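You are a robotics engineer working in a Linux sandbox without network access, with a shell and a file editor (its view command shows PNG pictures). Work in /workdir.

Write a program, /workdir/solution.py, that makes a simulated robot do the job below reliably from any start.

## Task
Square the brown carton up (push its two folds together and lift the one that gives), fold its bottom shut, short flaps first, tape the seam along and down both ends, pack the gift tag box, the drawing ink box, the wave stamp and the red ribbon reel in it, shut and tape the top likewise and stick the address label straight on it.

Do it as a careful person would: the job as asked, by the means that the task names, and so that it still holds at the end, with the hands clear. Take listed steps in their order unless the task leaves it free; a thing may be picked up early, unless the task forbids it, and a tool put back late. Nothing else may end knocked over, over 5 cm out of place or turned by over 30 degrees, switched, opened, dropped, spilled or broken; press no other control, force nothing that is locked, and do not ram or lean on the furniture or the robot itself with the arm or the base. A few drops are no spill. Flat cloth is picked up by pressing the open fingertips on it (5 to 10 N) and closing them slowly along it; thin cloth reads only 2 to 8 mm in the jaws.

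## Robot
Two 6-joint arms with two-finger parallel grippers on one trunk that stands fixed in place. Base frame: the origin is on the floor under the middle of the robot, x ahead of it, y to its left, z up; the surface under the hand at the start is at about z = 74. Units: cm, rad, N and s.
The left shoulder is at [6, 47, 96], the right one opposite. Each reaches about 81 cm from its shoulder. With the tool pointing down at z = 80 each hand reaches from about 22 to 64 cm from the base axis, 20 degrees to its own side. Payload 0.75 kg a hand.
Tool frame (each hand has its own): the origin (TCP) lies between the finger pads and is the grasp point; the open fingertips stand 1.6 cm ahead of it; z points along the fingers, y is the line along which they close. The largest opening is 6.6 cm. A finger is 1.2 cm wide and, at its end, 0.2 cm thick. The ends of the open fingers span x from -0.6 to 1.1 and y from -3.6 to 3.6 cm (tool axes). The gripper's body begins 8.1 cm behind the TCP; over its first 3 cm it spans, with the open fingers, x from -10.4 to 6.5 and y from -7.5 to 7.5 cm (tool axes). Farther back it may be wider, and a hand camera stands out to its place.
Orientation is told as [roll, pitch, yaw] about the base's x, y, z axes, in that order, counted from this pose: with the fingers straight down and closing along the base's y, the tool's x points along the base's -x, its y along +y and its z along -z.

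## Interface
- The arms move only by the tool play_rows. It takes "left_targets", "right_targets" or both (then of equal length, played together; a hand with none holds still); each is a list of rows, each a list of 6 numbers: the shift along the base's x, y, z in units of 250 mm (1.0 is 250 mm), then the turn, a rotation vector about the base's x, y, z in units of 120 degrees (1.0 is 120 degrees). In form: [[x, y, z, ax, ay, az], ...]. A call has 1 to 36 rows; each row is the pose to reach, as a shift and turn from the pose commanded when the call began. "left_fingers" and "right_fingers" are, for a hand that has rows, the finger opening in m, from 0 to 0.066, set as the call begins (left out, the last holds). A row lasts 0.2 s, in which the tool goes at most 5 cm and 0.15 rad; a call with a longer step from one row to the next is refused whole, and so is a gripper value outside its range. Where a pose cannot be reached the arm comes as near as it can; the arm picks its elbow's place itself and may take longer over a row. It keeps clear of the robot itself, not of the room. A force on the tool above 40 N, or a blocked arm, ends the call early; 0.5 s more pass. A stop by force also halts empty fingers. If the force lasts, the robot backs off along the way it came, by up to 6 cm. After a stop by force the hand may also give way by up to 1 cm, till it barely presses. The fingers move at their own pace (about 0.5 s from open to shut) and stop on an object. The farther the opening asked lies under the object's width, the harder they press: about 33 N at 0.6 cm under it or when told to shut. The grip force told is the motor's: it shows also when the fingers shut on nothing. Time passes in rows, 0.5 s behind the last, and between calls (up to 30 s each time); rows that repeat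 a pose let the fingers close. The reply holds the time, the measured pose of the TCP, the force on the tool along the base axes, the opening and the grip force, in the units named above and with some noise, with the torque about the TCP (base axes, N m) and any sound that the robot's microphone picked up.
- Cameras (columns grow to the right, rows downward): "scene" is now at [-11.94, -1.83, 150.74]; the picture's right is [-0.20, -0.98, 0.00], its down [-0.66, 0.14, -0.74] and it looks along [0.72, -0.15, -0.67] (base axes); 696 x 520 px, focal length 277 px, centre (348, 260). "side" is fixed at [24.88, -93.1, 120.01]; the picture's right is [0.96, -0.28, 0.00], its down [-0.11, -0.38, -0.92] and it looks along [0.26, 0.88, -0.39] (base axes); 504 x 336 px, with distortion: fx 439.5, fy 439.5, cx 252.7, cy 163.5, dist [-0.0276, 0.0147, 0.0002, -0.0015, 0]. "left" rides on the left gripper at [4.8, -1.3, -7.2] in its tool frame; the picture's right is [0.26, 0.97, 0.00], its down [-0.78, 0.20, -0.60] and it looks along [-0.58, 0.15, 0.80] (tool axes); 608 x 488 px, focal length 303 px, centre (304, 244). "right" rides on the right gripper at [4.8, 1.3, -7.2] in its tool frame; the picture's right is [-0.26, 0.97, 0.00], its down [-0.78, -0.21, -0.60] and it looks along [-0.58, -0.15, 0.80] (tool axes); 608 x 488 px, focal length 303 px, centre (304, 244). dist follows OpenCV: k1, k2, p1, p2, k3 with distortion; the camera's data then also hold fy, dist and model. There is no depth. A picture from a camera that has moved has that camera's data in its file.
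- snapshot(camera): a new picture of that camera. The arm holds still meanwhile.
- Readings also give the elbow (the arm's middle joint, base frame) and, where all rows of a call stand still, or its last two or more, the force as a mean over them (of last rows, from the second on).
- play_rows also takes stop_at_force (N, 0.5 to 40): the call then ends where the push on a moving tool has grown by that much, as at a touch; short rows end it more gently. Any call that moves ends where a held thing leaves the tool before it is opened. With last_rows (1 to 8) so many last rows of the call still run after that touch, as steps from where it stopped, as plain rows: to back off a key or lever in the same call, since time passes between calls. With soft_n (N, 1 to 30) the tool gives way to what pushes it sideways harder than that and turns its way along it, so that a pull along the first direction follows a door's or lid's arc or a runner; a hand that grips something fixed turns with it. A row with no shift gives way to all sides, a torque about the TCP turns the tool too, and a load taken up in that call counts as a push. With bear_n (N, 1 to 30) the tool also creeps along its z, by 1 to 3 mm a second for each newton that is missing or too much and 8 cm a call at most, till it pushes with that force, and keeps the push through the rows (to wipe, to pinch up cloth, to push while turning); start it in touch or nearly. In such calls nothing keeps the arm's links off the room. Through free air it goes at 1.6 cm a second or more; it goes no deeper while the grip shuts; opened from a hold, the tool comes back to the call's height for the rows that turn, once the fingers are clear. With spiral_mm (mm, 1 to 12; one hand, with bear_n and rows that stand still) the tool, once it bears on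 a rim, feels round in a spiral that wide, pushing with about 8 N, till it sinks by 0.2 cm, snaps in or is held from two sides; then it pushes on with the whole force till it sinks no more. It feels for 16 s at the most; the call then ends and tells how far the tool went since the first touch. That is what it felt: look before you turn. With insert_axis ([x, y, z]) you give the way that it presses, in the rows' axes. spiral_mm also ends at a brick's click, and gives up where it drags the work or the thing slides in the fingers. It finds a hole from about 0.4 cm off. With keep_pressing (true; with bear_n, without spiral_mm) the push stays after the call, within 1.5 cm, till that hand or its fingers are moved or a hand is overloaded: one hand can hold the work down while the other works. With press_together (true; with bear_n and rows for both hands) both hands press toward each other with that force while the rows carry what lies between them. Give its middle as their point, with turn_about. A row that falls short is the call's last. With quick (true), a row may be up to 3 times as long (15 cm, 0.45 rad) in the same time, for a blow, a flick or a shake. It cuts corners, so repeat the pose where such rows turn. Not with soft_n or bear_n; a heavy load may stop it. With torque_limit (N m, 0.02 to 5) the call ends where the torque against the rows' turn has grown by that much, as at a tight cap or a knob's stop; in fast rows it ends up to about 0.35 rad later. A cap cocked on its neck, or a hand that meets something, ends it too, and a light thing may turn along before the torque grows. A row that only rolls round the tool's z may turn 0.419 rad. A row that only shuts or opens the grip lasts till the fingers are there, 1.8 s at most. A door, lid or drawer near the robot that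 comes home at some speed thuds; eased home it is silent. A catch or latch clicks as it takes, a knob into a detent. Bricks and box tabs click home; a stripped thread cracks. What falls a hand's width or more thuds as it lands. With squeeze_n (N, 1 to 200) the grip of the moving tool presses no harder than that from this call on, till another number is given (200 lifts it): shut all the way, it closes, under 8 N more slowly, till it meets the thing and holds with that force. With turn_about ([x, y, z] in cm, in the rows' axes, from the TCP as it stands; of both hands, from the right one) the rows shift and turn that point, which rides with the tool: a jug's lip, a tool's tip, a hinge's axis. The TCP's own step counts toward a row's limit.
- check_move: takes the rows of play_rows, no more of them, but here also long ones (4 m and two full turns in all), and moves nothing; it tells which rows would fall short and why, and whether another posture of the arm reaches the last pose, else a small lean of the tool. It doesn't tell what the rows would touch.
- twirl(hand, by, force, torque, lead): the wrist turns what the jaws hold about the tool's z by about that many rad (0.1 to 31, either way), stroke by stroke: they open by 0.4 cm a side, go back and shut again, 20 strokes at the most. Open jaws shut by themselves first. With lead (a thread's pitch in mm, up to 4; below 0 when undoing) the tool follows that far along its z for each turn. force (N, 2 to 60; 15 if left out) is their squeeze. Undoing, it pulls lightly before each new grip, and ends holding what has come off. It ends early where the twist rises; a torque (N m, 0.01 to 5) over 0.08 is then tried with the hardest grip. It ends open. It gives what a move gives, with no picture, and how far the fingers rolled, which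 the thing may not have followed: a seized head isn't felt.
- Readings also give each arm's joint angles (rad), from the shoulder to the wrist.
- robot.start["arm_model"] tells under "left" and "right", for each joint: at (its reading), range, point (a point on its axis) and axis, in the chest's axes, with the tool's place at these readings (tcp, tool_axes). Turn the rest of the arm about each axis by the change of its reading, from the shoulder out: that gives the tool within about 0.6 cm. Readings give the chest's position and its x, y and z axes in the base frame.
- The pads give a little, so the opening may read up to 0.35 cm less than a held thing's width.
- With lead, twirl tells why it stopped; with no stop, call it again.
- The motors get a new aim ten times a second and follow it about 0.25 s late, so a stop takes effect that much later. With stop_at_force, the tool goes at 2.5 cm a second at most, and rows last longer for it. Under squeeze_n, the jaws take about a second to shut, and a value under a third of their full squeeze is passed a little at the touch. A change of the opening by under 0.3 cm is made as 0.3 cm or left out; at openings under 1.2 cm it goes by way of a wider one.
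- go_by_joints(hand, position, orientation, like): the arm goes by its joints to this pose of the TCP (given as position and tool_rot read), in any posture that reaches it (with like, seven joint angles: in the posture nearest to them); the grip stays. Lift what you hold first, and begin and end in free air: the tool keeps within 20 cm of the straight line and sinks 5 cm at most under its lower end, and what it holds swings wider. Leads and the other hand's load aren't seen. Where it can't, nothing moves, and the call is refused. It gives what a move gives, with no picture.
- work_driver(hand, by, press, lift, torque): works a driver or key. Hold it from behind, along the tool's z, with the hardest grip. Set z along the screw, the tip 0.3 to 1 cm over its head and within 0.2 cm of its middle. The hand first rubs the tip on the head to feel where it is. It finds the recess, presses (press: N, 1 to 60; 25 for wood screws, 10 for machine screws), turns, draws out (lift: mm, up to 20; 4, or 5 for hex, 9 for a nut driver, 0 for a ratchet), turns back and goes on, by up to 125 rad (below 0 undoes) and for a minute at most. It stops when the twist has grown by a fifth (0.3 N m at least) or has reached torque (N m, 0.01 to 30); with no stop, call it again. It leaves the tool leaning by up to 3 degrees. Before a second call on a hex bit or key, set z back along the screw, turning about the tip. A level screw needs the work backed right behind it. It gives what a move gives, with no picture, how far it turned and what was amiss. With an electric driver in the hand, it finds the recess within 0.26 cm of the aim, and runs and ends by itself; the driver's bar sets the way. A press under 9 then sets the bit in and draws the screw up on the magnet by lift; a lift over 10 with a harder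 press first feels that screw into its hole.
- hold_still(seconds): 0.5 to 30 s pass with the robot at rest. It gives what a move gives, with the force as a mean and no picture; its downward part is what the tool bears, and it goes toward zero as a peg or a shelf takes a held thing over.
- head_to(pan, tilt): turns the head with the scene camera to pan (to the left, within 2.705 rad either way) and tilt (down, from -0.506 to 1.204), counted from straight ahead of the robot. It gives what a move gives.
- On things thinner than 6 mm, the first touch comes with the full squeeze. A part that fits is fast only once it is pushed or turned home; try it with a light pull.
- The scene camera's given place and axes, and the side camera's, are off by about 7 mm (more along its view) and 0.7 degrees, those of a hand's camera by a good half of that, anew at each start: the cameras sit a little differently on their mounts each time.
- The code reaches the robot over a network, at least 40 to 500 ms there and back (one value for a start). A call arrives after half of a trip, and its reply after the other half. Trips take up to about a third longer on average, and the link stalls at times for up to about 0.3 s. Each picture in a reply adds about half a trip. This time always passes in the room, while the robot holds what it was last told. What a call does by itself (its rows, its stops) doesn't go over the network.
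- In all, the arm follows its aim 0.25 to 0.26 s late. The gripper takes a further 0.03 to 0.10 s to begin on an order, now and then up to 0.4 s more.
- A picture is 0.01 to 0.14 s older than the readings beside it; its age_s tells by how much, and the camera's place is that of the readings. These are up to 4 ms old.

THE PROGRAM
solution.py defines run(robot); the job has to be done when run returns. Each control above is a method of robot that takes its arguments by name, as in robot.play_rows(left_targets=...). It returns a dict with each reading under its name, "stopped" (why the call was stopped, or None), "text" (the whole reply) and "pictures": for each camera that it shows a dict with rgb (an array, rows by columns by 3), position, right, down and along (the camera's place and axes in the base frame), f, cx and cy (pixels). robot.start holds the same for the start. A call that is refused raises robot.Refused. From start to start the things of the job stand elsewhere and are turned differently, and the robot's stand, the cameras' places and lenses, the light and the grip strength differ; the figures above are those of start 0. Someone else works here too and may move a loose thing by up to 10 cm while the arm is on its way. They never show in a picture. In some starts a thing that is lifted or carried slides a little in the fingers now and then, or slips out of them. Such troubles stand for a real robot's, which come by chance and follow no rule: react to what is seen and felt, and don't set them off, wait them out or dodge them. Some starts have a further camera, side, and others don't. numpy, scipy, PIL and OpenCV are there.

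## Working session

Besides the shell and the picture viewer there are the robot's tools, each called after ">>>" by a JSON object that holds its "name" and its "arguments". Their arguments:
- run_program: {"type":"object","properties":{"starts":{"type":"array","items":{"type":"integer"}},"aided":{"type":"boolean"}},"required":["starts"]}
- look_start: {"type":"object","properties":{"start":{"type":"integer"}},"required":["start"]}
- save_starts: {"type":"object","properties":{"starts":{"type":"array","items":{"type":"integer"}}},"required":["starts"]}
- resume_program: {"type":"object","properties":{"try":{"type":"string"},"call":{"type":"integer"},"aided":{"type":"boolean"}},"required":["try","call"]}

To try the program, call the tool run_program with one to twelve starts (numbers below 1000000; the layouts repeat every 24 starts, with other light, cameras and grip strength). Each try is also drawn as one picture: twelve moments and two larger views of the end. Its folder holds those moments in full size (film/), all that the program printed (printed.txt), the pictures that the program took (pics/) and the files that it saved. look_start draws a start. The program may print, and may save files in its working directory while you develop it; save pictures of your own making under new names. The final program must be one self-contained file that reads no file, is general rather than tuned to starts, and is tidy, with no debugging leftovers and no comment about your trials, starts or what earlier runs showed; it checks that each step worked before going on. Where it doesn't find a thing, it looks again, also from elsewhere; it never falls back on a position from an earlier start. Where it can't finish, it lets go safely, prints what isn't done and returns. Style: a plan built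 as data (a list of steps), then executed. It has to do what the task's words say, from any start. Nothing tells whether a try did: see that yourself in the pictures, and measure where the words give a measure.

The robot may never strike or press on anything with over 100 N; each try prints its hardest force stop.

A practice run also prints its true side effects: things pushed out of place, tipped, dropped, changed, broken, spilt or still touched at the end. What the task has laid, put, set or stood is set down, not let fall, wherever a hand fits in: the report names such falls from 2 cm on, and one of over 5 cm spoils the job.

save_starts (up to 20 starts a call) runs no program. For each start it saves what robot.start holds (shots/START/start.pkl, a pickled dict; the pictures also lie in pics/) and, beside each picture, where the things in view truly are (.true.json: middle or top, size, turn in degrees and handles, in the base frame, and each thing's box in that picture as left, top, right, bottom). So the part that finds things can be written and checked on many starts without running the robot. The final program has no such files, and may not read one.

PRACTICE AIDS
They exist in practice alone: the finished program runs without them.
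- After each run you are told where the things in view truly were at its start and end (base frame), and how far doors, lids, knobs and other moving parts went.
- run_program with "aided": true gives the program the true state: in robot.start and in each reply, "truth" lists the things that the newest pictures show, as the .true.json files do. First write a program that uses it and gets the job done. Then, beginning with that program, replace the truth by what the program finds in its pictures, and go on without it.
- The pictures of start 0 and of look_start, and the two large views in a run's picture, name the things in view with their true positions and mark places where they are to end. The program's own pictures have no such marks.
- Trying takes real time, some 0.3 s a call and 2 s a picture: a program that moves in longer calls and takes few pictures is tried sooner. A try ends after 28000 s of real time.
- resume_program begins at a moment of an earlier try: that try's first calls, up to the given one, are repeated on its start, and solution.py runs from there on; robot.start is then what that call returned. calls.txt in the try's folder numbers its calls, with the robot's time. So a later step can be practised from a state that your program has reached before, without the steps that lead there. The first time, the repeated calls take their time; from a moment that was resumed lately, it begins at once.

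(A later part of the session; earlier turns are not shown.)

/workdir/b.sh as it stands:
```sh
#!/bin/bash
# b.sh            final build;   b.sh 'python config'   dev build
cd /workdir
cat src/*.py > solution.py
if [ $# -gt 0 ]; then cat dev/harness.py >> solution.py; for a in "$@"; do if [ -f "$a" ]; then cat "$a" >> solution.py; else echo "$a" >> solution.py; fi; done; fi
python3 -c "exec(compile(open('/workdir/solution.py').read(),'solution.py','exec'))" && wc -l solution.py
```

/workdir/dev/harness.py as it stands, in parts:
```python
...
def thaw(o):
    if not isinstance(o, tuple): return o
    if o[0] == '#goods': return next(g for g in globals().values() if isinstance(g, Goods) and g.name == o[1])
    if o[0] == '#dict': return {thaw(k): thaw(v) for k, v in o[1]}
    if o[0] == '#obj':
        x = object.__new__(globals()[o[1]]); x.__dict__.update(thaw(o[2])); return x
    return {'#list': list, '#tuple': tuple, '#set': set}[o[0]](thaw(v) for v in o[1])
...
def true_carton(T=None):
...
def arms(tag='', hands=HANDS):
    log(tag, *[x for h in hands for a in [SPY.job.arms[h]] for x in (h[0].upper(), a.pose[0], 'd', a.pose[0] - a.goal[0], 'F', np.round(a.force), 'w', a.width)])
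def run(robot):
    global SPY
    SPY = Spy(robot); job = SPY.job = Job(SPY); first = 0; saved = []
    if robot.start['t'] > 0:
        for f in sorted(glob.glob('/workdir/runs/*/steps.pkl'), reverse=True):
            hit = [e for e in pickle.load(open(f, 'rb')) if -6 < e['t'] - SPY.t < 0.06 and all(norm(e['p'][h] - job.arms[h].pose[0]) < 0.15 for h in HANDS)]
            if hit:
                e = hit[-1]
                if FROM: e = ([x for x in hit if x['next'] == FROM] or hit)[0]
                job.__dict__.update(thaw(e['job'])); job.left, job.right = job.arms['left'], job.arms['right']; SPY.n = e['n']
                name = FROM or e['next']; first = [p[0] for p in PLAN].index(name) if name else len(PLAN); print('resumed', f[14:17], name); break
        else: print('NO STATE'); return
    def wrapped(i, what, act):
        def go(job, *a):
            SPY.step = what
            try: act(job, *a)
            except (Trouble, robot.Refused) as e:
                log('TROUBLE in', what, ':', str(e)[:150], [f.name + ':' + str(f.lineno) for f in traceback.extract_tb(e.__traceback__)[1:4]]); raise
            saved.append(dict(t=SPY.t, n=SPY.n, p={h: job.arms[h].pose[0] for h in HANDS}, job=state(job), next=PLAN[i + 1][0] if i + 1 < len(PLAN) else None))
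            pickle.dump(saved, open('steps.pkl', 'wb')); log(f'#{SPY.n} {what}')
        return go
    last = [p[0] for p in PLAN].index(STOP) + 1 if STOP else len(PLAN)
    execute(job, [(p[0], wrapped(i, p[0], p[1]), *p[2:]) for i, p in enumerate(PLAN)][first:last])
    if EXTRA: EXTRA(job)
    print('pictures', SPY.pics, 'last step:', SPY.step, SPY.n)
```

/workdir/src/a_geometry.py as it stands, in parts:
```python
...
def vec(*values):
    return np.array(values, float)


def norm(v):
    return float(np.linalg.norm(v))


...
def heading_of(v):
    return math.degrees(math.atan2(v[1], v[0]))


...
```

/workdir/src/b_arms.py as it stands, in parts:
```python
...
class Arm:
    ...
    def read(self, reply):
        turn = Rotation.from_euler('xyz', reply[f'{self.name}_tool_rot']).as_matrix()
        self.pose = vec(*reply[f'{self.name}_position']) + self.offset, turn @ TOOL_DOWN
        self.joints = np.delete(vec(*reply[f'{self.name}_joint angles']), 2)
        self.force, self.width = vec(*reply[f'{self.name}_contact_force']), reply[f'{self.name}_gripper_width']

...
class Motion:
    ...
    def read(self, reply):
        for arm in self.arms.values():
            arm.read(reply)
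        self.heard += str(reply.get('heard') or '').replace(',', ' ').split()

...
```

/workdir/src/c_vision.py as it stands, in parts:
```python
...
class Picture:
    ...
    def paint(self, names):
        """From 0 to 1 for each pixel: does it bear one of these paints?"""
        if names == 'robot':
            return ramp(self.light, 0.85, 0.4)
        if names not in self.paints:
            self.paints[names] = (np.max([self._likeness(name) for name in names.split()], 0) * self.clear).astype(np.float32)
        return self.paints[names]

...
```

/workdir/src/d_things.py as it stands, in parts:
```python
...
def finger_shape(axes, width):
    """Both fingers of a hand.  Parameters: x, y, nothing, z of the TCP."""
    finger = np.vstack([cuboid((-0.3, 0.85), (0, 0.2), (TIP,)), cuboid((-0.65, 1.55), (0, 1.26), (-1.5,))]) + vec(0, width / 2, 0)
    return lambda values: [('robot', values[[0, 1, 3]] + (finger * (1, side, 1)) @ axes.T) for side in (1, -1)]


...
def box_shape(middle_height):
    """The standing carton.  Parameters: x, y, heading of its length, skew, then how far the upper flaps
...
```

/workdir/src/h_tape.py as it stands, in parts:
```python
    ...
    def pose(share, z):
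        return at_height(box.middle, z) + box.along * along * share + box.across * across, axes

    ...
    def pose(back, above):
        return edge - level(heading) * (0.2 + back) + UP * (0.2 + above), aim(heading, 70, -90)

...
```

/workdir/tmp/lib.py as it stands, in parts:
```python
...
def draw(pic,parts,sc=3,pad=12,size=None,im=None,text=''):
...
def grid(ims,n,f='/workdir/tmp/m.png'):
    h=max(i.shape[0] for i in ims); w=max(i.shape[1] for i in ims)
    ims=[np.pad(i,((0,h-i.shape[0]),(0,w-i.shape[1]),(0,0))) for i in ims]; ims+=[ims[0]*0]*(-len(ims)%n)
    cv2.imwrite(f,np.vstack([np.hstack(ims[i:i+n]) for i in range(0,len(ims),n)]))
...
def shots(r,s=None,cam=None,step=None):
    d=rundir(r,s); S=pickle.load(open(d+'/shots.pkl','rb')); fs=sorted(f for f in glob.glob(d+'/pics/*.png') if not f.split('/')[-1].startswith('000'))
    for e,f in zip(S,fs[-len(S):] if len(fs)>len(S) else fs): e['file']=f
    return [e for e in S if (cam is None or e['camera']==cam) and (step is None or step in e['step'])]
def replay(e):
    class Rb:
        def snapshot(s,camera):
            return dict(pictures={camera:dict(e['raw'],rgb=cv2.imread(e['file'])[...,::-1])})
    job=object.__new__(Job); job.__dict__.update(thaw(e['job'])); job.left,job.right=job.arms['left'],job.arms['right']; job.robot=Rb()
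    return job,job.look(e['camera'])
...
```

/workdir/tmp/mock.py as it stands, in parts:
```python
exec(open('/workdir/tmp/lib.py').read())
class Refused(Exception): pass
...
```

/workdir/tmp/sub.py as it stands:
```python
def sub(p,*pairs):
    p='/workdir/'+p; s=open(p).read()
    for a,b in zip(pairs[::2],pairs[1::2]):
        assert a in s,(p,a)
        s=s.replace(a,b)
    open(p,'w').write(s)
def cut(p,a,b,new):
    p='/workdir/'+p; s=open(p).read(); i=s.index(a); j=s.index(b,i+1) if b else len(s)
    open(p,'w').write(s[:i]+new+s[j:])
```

>>> {"name": "resume_program", "arguments": {"try": "runs/067_start16", "call": 293, "aided": true}}

```text
start 16: the program ran to its end; ended at 366 s after 0 calls; force stops 0; side effects: none; picture: runs/068_start16/film.png
truly, at the start (base frame, cm): brown carton middle [44.0, -8.9, 74.2], turned -96.0 degrees; gift tag box middle [31.6, 12.9, 75.5], turned 161.0 degrees; brown carton inside top [39.6, -8.4, 81.3], turned -96.0 degrees; drawing ink box middle [32.4, 22.5, 76.7], turned 101.0 degrees; wave stamp middle [42.7, 10.4, 75.3], turned 177.0 degrees; red ribbon reel middle [43.6, 17.3, 75.2], turned -77.0 degrees; address label middle [53.5, 11.9, 81.5], turned -104.0 degrees; brown carton left bottom flap middle [36.1, -5.0, 74.8], turned to 0.0 degrees (shut 90.0, open 0.0); brown carton front bottom flap middle [35.4, -7.9, 74.2], turned to 0.0 degrees (shut 90.0, open 0.0); brown carton back bottom flap middle [33.9, -21.8, 75.1], turned to 0.0 degrees (shut 90.0, open 0.0); brown carton left wall middle [44.3, -5.9, 74.8], turned to 2.0 degrees (shut 90.0, open 0.0); brown carton back wall middle [42.5, -22.8, 75.1], turned to 178.0 degrees (shut 90.0, open 0.0); brown carton left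 top flap middle [52.5, -6.8, 74.8], turned to 0.0 degrees (shut 90.0, open 0.0); brown carton front top flap middle [52.6, -9.8, 74.2], turned to 0.0 degrees (shut 90.0, open 0.0); brown carton back top flap middle [51.1, -23.7, 75.1], turned to 0.0 degrees (shut 90.0, open 0.0); label feeder middle [56.1, 11.3, 77.7], turned -104.0 degrees
truly, at the end (base frame, cm): brown carton middle [43.4, -15.0, 74.2], turned -72.0 degrees; gift tag box middle [42.4, -76.4, 75.5], turned -40.0 degrees; brown carton inside top [39.2, -16.4, 81.3], turned -72.0 degrees; drawing ink box middle [30.0, -76.6, 76.7], turned -51.0 degrees; wave stamp middle [41.9, -87.7, 75.3], turned -49.0 degrees; red ribbon reel middle [29.9, -88.5, 75.2], turned 162.0 degrees; address label middle [53.5, 11.9, 81.5], turned -104.0 degrees; blue tape gun middle [44.8, -61.2, 76.9], turned 0.0 degrees; label feeder middle [56.1, 11.3, 77.7], turned -104.0 degrees
truly, parts that move: brown carton left bottom flap turns from 90 (shut) to 0 (open) degrees: 0 at the start, 0 to 0 on the way, 0 at the end; brown carton front bottom flap turns from 90 (shut) to 0 (open) degrees: 0 at the start, 0 to 0.2 on the way, 0.2 at the end; brown carton back bottom flap turns from 90 (shut) to 0 (open) degrees: 0 at the start, 0 to 0.1 on the way, 0.1 at the end; brown carton left wall turns from 90 (shut) to 0 (open) degrees: 2 at the start, 2 to 2 on the way, 2 at the end; brown carton back wall turns from 90 (shut) to 0 (open) degrees: 178 at the start, 178 to 178 on the way, 178 at the end; brown carton left top flap turns from 90 (shut) to 0 (open) degrees: 0 at the start, 0 to 0 on the way, 0 at the end; brown carton front top flap turns from 90 (shut) to 0 (open) degrees: 0 at the start, 0 to 0 on the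 way, 0 at the end; brown carton back top flap turns from 90 (shut) to 0 (open) degrees: 0 at the start, 0 to 0 on the way, 0 at the end
NO STATE
```

```bash
cd /workdir && python3 - <<'E'
exec(open('/workdir/tmp/sub.py').read())
sub('dev/harness.py',"norm(e['p'][h] - job.arms[h].pose[0]) < 0.15","norm(e['p'][h] - thaw(e['job'])['arms'][h].offset - job.arms[h].pose[0]) < 0.2")
E
./b.sh "STOP='fold the long bottom flaps'"
```

```text
2017 solution.py
```

>>> {"name": "resume_program", "arguments": {"try": "runs/067_start16", "call": 293, "aided": true}}

```text
start 16: the program ran to its end; ended at 734 s after 251 calls; force stops 0; side effects: none; picture: runs/069_start16/film.png
truly, at the start (base frame, cm): brown carton middle [44.0, -8.9, 74.2], turned -96.0 degrees; gift tag box middle [31.6, 12.9, 75.5], turned 161.0 degrees; brown carton inside top [39.6, -8.4, 81.3], turned -96.0 degrees; drawing ink box middle [32.4, 22.5, 76.7], turned 101.0 degrees; wave stamp middle [42.7, 10.4, 75.3], turned 177.0 degrees; red ribbon reel middle [43.6, 17.3, 75.2], turned -77.0 degrees; address label middle [53.5, 11.9, 81.5], turned -104.0 degrees; brown carton left bottom flap middle [36.1, -5.0, 74.8], turned to 0.0 degrees (shut 90.0, open 0.0); brown carton front bottom flap middle [35.4, -7.9, 74.2], turned to 0.0 degrees (shut 90.0, open 0.0); brown carton back bottom flap middle [33.9, -21.8, 75.1], turned to 0.0 degrees (shut 90.0, open 0.0); brown carton left wall middle [44.3, -5.9, 74.8], turned to 2.0 degrees (shut 90.0, open 0.0); brown carton back wall middle [42.5, -22.8, 75.1], turned to 178.0 degrees (shut 90.0, open 0.0); brown carton left top flap middle [52.5, -6.8, 74.8], turned to 0.0 degrees (shut 90.0, open 0.0); brown carton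 front top flap middle [52.6, -9.8, 74.2], turned to 0.0 degrees (shut 90.0, open 0.0); brown carton back top flap middle [51.1, -23.7, 75.1], turned to 0.0 degrees (shut 90.0, open 0.0); label feeder middle [56.1, 11.3, 77.7], turned -104.0 degrees
truly, at the end (base frame, cm): brown carton middle [35.7, -15.5, 86.1], turned -67.0 degrees; gift tag box middle [42.4, -76.4, 75.5], turned -40.0 degrees; brown carton inside top [42.3, -12.7, 90.6], turned -67.0 degrees; drawing ink box middle [30.0, -76.6, 76.7], turned -51.0 degrees; wave stamp middle [41.9, -87.7, 75.3], turned -49.0 degrees; red ribbon reel middle [29.9, -88.5, 75.2], turned 162.0 degrees; address label middle [54.7, 17.3, 81.5], turned -131.0 degrees; blue tape gun middle [44.8, -61.2, 76.9], turned 0.0 degrees; brown carton right bottom flap middle [46.5, -22.8, 94.4], turned to -0.0 degrees (shut 90.0, open 0.0); brown carton left bottom flap middle [38.6, -4.0, 94.4], turned to 0.2 degrees (shut 90.0, open 0.0); brown carton right wall middle [46.5, -22.8, 86.1], turned to 83.7 degrees (shut 90.0, open 0.0); brown carton left wall middle [38.6, -4.0, 86.1], turned to 83.7 degrees (shut 90.0, open 0.0); brown carton front bottom flap middle [35.7, -15.5, 94.8], turned to 1.0 degrees (shut 90.0, open 0.0); label feeder middle [56.6, 15.6, 77.7], turned -131.0 degrees; brown carton right top flap middle [46.5, -22.8, 77.9], turned to 0.1 degrees (shut 90.0, open 0.0); brown carton left top flap middle [38.6, -4.0, 77.9], turned to -0.7 degrees (shut 90.0, open 0.0)
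truly, parts that move: brown carton left bottom flap turns from 90 (shut) to 0 (open) degrees: 0 at the start, 0 to 0.2 on the way, 0.2 at the end; brown carton front bottom flap turns from 90 (shut) to 0 (open) degrees: 0 at the start, 0 to 4 on the way, 1 at the end; brown carton back bottom flap turns from 90 (shut) to 0 (open) degrees: 0 at the start, 0 to 0.2 on the way, 0.2 at the end; brown carton left wall turns from 90 (shut) to 0 (open) degrees: 2 at the start, 2 to 135 on the way, 83.7 at the end; brown carton back wall turns from 90 (shut) to 0 (open) degrees: 178 at the start, 45 to 178 on the way, 96.3 at the end; brown carton left top flap turns from 90 (shut) to 0 (open) degrees: 0 at the start, -4 to 0 on the way, -0.7 at the end; brown carton front top flap turns from 90 (shut) to 0 (open) degrees: 0 at the start, -0.6 to 4.6 on the way, -0.2 at the end; brown carton back top flap turns from 90 (shut) to 0 (open) degrees: 0 at the start, -0.4 to 1.1 on the way, 1.1 at the end
resumed 067 square the carton up
727 TROUBLE in turn its ends to the hands : the carton is not to be seen ['bring_box:1495', 'find_box:1426']
730 TROUBLE in turn its ends to the hands : the carton is not to be seen ['bring_box:1495', 'find_box:1426']
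Not done: turn its ends to the hands
pictures 32 last step: turn its ends to the hands 544
```

```bash
cd /workdir; cut -c1-190 $(ls -d runs/* | tail -1)/log.txt
```

```text
370 tube [41.6 -15.1 18.8 1.9 74.] 1.0 0.9 1.0
370 TRUE c [45.6 -21.7 74.7] ex -71.7 ez [0.95, 0.31, 0.0] th 2 
380 align left [-0.6 -0.1 0.]
380 align right [-1.6 0.4 0.]
388 felt left 1.4 -0.43 right 0.5 -0.02
407 lifted [43.1 -18. 20. 18.8 74.] 0.9
407 TRUE c [47.3 -24.4 76.6] ex -70.4 ez [0.94, 0.34, -0.0] th 18 
411 14 L [39.5 -7.3 75.5] d [0.1 -0.1 0.2] F [-5. 7. 2.] w 0.0 R [50. -38.3 77.9] d [-0.6 0.5 -0.3] F [6. -5. -2.] w 3.0
413 28 L [39.5 -7.4 75.4] d [0.1 -0.2 0.1] F [-6. 7. 2.] w 0.0 R [49.9 -37.2 81.1] d [-0.3 0.4 -0.3] F [7. -5. -2.] w 3.1
414 43 L [39.4 -7.4 75.3] d [0. -0.2 0.] F [-4. 5. 2.] w 0.0 R [49.1 -35.6 83.9] d [-0.4 0.1 -0.4] F [8. -3. -2.] w 3.1
416 57 L [39.4 -7.4 75.3] d [0. -0.2 0.] F [-2. 3. -0.] w 0.0 R [48.4 -34.1 86.] d [-0.4 -0.5 -0.6] F [8. -3. -1.] w 3.2
418 72 L [39.8 -7.1 75.2] d [0.4 0.1 -0.1] F [-2. 4. -0.] w 0.0 R [47.8 -32.4 87.3] d [-0. -1.2 -0.8] F [8. -6. 0.] w 3.3
419 86 L [39.7 -7. 75.1] d [0.3 0.1 -0.2] F [-3. 5. 1.] w 0.0 R [46.9 -29.6 88.1] d [0. -1.2 -0.6] F [8. -5. 1.] w 3.5
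419 TRUE c [45.7 -19.3 81.5] ex -71.1 ez [0.95, 0.32, 0.01] th 77 
423 STOP stopped in row 6 (right hand): the held thing left the tool; the commanded pose 
424 heard thud
424 left off L [34.8 5.5 88.1] d [0.2 -0.5 0.9] F [4. -3. -3.] w 0.0 R [46.2 -28.7 87.3] d [-0.7 -0.3 -1.4] F [-1. 0. -1.] w 3.0
424 TRUE c [44.9 -16.2 77.6] ex -72.2 ez [0.95, 0.31, 0.0] th 28 
432 over R [43. -18.9 83.3] d [0. -1. -0.6] F [-3. -1. 1.] w 3.0
432 TRUE c [44.9 -16.2 77.6] ex -72.2 ez [0.95, 0.31, 0.0] th 28 
444 tube [41.2 -10.5 18.1 26.6 74.] 1.0 0.9 1.0
444 TRUE c [44.9 -16.2 77.6] ex -72.2 ez [0.95, 0.3, 0.0] th 28 
457 felt left 0.9 0.74
462 22 L [37.8 -0.5 76.7] d [-0. -1. 1.4] F [-2. 3. 1.] w 0.0 R [46.9 -29.3 79.6] d [-1. 1.6 -0.4] F [6. -0. -1.] w 3.0
464 34 L [37.9 -0.6 76.7] d [0. -1.1 1.4] F [-1. 3. 3.] w 0.0 R [46.7 -28.2 82.4] d [-0.7 1.3 -0.4] F [6. 0. -4.] w 3.0
465 47 L [38. -0.6 76.8] d [0.1 -1.1 1.5] F [-0. 1. 4.] w 0.0 R [46.6 -27.5 84.6] d [-0.2 0. -0.5] F [6. -1. -3.] w 3.0
466 60 L [38. -0.6 76.8] d [0.2 -1.1 1.5] F [-2. 2. 5.] w 0.0 R [45.9 -26.1 86.2] d [-0.3 -0.4 -0.8] F [4. -3. -0.] w 3.0
468 73 L [38.1 -0.6 76.8] d [0.2 -1.1 1.5] F [-3. 6. 6.] w 0.0 R [45.4 -24.3 87.4] d [-0. -0.8 -0.8] F [7. -6. 1.] w 3.0
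469 86 L [38.1 -0.6 76.8] d [0.3 -1.1 1.5] F [-3. 4. 6.] w 0.0 R [43.9 -20.9 87.8] d [-0.7 0.1 -1.] F [6. -1. -2.] w 3.0
469 TRUE c [43.9 -12.5 83.2] ex -71.6 ez [0.95, 0.32, 0.0] th 7 
473 left off L [33.6 13.3 88.5] d [0. -0.6 1.2] F [3. -4. -2.] w 0.0 R [43.9 -20.9 87.5] d [-0.7 0.1 -1.2] F [0. -0. 3.] w 3.0
473 TRUE c [43.8 -12.5 83.1] ex -71.7 ez [0.95, 0.32, 0.0] th 6 
481 over R [43. -10.6 84.9] d [1.9 -0.2 1.] F [1. -2. 10.] w 5.9
481 TRUE c [41. -1.4 82.] ex -69.9 ez [0.95, 0.31, -0.07] th 2 
484 STOP stopped in row 11 (right hand): the held thing left the tool; the commanded pose
494 tube [39.1 -5.2 19.7 5.1 74.] 1.0 0.9 1.0
494 TRUE c [43.2 -11.7 75.] ex -70.5 ez [0.94, 0.33, 0.0] th 5 
506 align left [-0.4 0. 0.]
506 align right [-1. 0.3 0.]
515 felt left 1.8 -0.96 right 0.9 -0.22
535 lifted [39.3 -5.8 19.8 22.5 74.] 0.9
535 TRUE c [43.2 -11.7 77.1] ex -70.3 ez [0.94, 0.34, 0.0] th 23 
539 17 L [35.5 5.1 75.2] d [-0. 0. -0.1] F [-2. 3. 2.] w 0.0 R [46.1 -25.9 78.9] d [-0.6 0.4 -0.2] F [4. -4. -1.] w 3.1
541 31 L [35.6 5.1 75.2] d [-0. -0. -0.1] F [-1. 2. 0.] w 0.0 R [45.9 -24.6 82.] d [-0.3 0.4 -0.1] F [6. -2. -1.] w 3.1
542 45 L [35.6 5.1 75.2] d [-0. -0. -0.1] F [-1. 3. 1.] w 0.0 R [45.2 -23.1 84.3] d [-0.3 -0. -0.4] F [8. -2. -3.] w 3.1
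544 59 L [35.5 5.1 75.1] d [-0.1 0. -0.2] F [-0. 3. 4.] w 0.0 R [44.6 -21.8 86.2] d [-0.2 -0.7 -0.6] F [4. -4. -1.] w 3.2
546 72 L [35.5 5.1 75.1] d [-0.1 0.1 -0.2] F [-1. 4. 2.] w 0.0 R [44.2 -20.1 87.3] d [0.3 -1.3 -0.8] F [2. -6. 1.] w 3.4
547 86 L [35.5 5.2 75.1] d [-0.1 0.1 -0.2] F [-1. 2. 1.] w 0.0 R [43.5 -17.4 88.] d [0.5 -1.2 -0.8] F [2. -5. 1.] w 3.7
547 TRUE c [41.8 -7.2 81.2] ex -69.3 ez [0.94, 0.35, 0.0] th 76 
551 STOP stopped in row 6 (right hand): the held thing left the tool; the commanded pose 
552 heard thud
552 left off L [31.2 18.1 87.8] d [0.3 -0.1 0.5] F [3. -2. -2.] w 0.0 R [42.9 -16.5 87.7] d [-0.1 -0.3 -1.1] F [-2. -1. 0.] w 2.9
552 TRUE c [39.7 -2.7 77.7] ex -76.3 ez [0.97, 0.24, 0.0] th 28 
559 over R [39.9 -6.4 83.8] d [0.7 -0.7 -0.2] F [-4. -4. 1.] w 2.9
559 TRUE c [39.7 -2.7 77.7] ex -76.3 ez [0.97, 0.24, 0.0] th 28 
572 tube [37.4 3.7 13.8 22.5 74.] 0.9 1.0 0.9
572 TRUE c [39.7 -2.7 77.7] ex -76.3 ez [0.97, 0.24, 0.0] th 28 
585 felt left 1.4 -0.08
590 17 L [35. 14.1 76.3] d [0.3 -0.8 1.] F [-2. 2. 2.] w 0.0 R [42. -17. 79.2] d [-0.6 0.6 0.2] F [-3. -4. 2.] w 2.9
592 31 L [35.1 14. 76.4] d [0.4 -0.8 1.2] F [-4. 7. 11.] w 0.0 R [41.9 -16. 81.9] d [-0.4 0.3 -0.2] F [1. -4. -4.] w 2.9
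593 45 L [35.2 14.1 76.6] d [0.5 -0.8 1.3] F [-6. 11. 15.] w 0.0 R [42. -14.7 84.2] d [0.2 -0.5 -0.5] F [2. -5. -3.] w 3.0
595 59 L [35.4 14.1 76.8] d [0.7 -0.7 1.5] F [-7. 11. 16.] w 0.0 R [42.1 -13.5 85.9] d [0.9 -1.3 -0.9] F [2. -7. -2.] w 3.1
596 72 L [35.5 14.2 76.8] d [0.8 -0.6 1.6] F [-8. 13. 18.] w 0.1 R [42.3 -12.1 87.] d [1.6 -2.3 -1.2] F [4. -11. -1.] w 3.3
598 86 L [35.7 14.7 76.3] d [1. -0.1 1.] F [-1. 7. 4.] w 0.0 R [40.3 -7.6 88.3] d [0.3 -0.5 -0.5] F [-1. -7. 5.] w 3.5
598 TRUE c [39.1 2.7 81.4] ex -76.0 ez [0.97, 0.24, 0.0] th 86 
602 left off L [31.5 28. 87.8] d [0.1 -0.5 0.6] F [3. -1. -2.] w 0.0 R [40.3 -7.4 88.3] d [0.3 -0.3 -0.5] F [-2. -5. 15.] w 3.3
602 TRUE c [39. 2.9 81.4] ex -75.9 ez [0.97, 0.24, 0.0] th 87 
605 STOP stopped in row 3 (right hand): the held thing left the tool; the commanded pose 
611 over R [37.7 4.1 85.3] d [0.3 0.3 1.4] F [-4. -4. 3.] w 3.0
611 TRUE c [37.2 10.7 79.5] ex -75.5 ez [0.97, 0.25, -0.0] th 132 
623 tube [35.9 8.1 14.1 85. 74.] 0.7 1.0 1.0
623 TRUE c [37.9 7.1 81.3] ex -74.6 ez [0.96, 0.27, -0.0] th 81 
632 felt right -0.5 1.63
641 over R [36.1 9. 84.6] d [0.4 0.1 2.1] F [-6. -12. 15.] w 2.9
641 TRUE c [36.5 13.8 79.3] ex -76.3 ez [0.97, 0.24, 0.0] th 135 
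652 tube [35.7 8. 13.7 88.3 74.] 0.8 1.0 1.0
652 TRUE c [37.4 7.6 81.4] ex -76.1 ez [0.97, 0.24, -0.0] th 89 
652 #493 square the carton up
663 align left [0.1 0.7 0.]
663 align right [0.9 -0.4 0.]
668 squeezed L [33.2 19.8 83.4] d [0.4 0.2 -0.1] F [-3. 8. 4.] w 0.0 R [39.2 -4.3 83.7] d [0.6 -0.2 0.5] F [-3. -9. 3.] w 6.6
668 TRUE c [37.7 8.1 81.4] ex -76.4 ez [0.97, 0.24, -0.0] th 86 
693 box [41.8 -12.9 -82.5 -3. -4.8 0.5 -0. -1.] 0.8 0.9 1.0
693 TRUE c [43.5 -12.7 86.1] ex -85.9 ez [0.0, 0.0, -1.0] th 96 
693 #515 stand it on its top flaps
693 box [41.8 -12.8 -85.1 -5. -5. 0.9 -0.6 -0.8] 0.9 0.9 1.0
693 TRUE c [43.5 -12.7 86.1] ex -85.9 ez [0.0, 0.0, -1.0] th 96 
698 align right None
701 pinch 0.3
709 box [42. -15.6 -54.3 -5.3 -6. 1.9 -0.2 -0.6] 0.5 0.9 1.0
709 TRUE c [43.1 -14.8 86.1] ex -68.7 ez [-0.0, 0.0, -1.0] th 90 
715 align right None
718 pinch 0.3
727 box [41.5 -14.6 -45.2 -5.3 -6.6 2.2 -0.9 -1.1] 0.5 0.9 1.0
727 TRUE c [42.6 -13.4 86.1] ex -67.0 ez [0.0, 0.0, -1.0] th 84 
727 TROUBLE in turn its ends to the hands : the carton is not to be seen ['bring_box:1495', 'find_box:1426']
730 box [41.3 -14.6 -44.9 -5.2 -6.5 2.2 -1.4 -1.1] 0.5 0.9 1.0
730 TRUE c [42.6 -13.4 86.1] ex -67.0 ez [0.0, 0.0, -1.0] th 84 
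730 TROUBLE in turn its ends to the hands : the carton is not to be seen ['bring_box:1495', 'find_box:1426']
```

View /workdir/runs/069_start16/film.png

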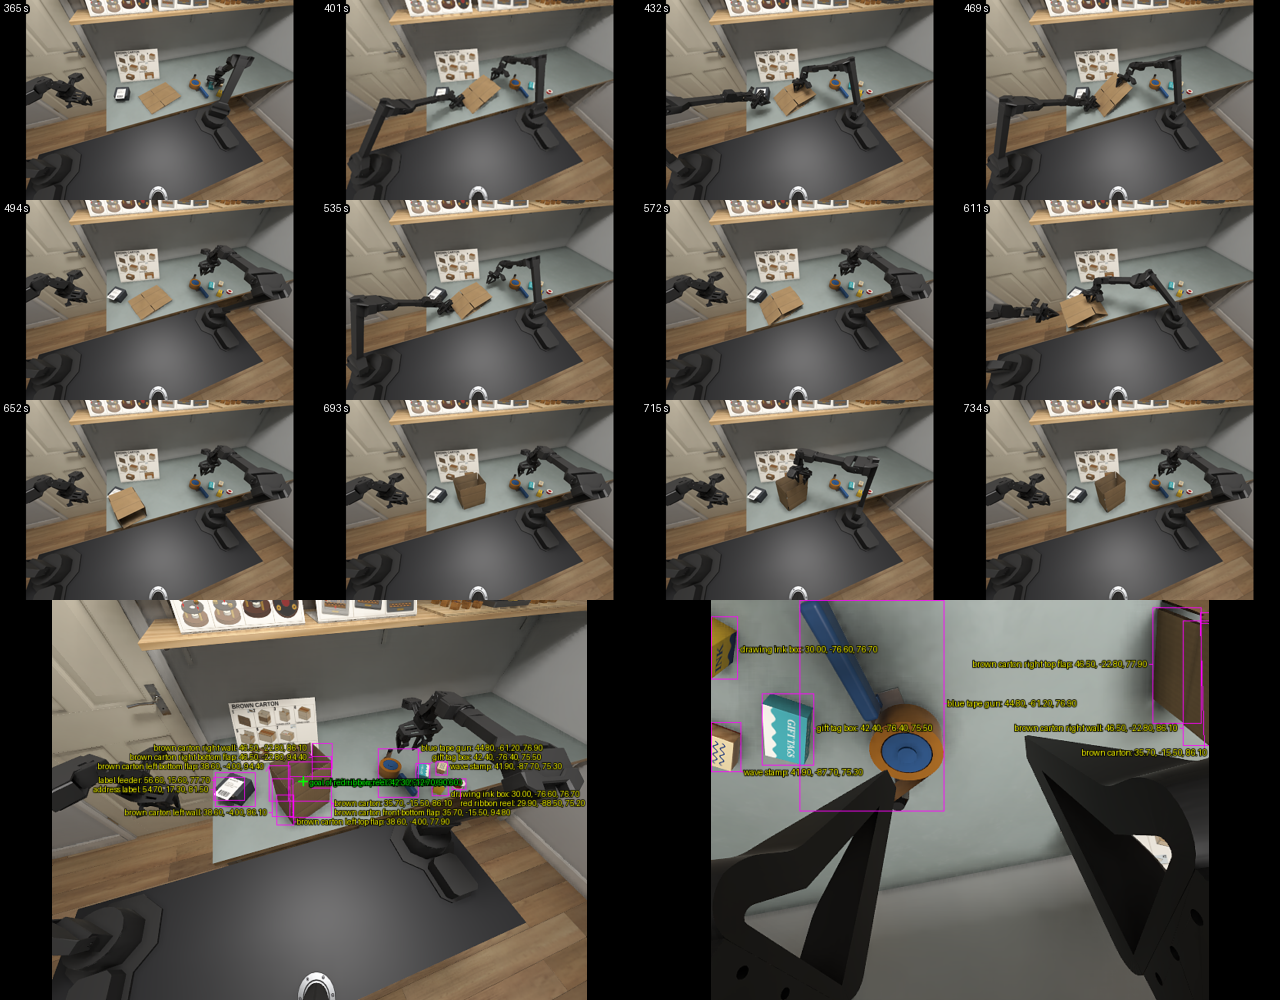

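```bash
cd /workdir && for r in runs/0[0-3]*; do if grep -q "astride\|over" $r/printed.txt 2>/dev/null; then echo $r; fi; done | tail -12; sed -n '/^def run/,$p' runs/030_start3/solution.py | head -5; for r in 020 022 024 025 026 027 028 029 030 031 032; do echo "$r: $(sed -n '/^def run/,$p' runs/${r}_start3/solution.py | sed -n 3,4p | cut -c1-150 | tr '\n' ' ')"; done
```

```text
runs/023_start3
def run(robot):
    g=Rig(robot)
    c,K,th=carton(g,say='start')
    turn(g,c,-K[:,0],10.6,90,86.1,f=4,lt=78,to=(44,-12))
    c,K,th=carton(g,say='end'); g.snap('side')
020:     az=180; s=V(math.cos(math.radians(az)),math.sin(math.radians(az)),0)     def away(): 
022:     az=175; s=V(math.cos(math.radians(az)),math.sin(math.radians(az)),0)     def away(): 
024:     g.move(right=(g.p['right']+Z*10,None),left=(g.p['left']+V(0,5,10),None))     c,K,th=carton(g,say='start') 
025:     g.move(right=(g.p['right']+Z*10,None),left=(g.p['left']+V(0,5,10),None))     c,K,th=carton(g,say='start') 
026:     c,K,th=carton(g,say='start')     turn(g,c,-K[:,0],10.35,90,86.1) 
027:     c,K,th=carton(g,say='start')     turn(g,c,-K[:,0],10.35,90,86.1) 
028:     for i in range(6):         g.move(right=(g.des['right'][0]+Z*.8,None),left=(g.des['left'][0]+Z*.8,None),v=3) 
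029:     for lt,roll,w in ((80,0,0),(58,0,3),(58,90,0),(70,0,0),(58,0,0)):         c,K,th=carton(g); u=-K[:,0]; az=azof(u); half=10.35 
030:     c,K,th=carton(g,say='start')     turn(g,c,-K[:,0],10.6,90,86.1,f=4,lt=78,to=(44,-12)) 
031:     c,K,th=carton(g,say='start')     n=-K[:,0]; H=c+K[:,0]*10.17+Z*4.68 
032:     c,K,th=carton(g,say='start')     n={'right':-K[:,0],'left':K[:,0]}; H={h:c-n[h]*10.17+Z*4.68 for h in n} 
```

```bash
cd /workdir && cat > tmp/t1.py <<'E'
exec(open('/workdir/tmp/lib.py').read())
ims=[]
S=shots(69,16,'scene','turn its')
for e in S[:5:2]:
    job,pic=replay(e); c,K,th,fl=true_carton(e['truth'])
    P=box_shape(86.1)(vec(c[0]-1.6,c[1],heading_of(K[:,0]),th-90,0,0,0,0))
    ims+=[draw(pic,P,size=330),draw(pic,P,size=330,im=pic.paint('card'))]
ims=ims[::2]+ims[1::2]
for e in S[1:4:2]+shots(69,16,'scene','square')[1:2]:
    job,pic=replay(e); a=job.right
    ims.append(draw(pic,finger_shape(a.pose[1],a.width)(np.insert(a.pose[0],2,0)),size=330,pad=40))
grid(ims,3)
E
python3 tmp/t1.py
```

```text
(no output)
```

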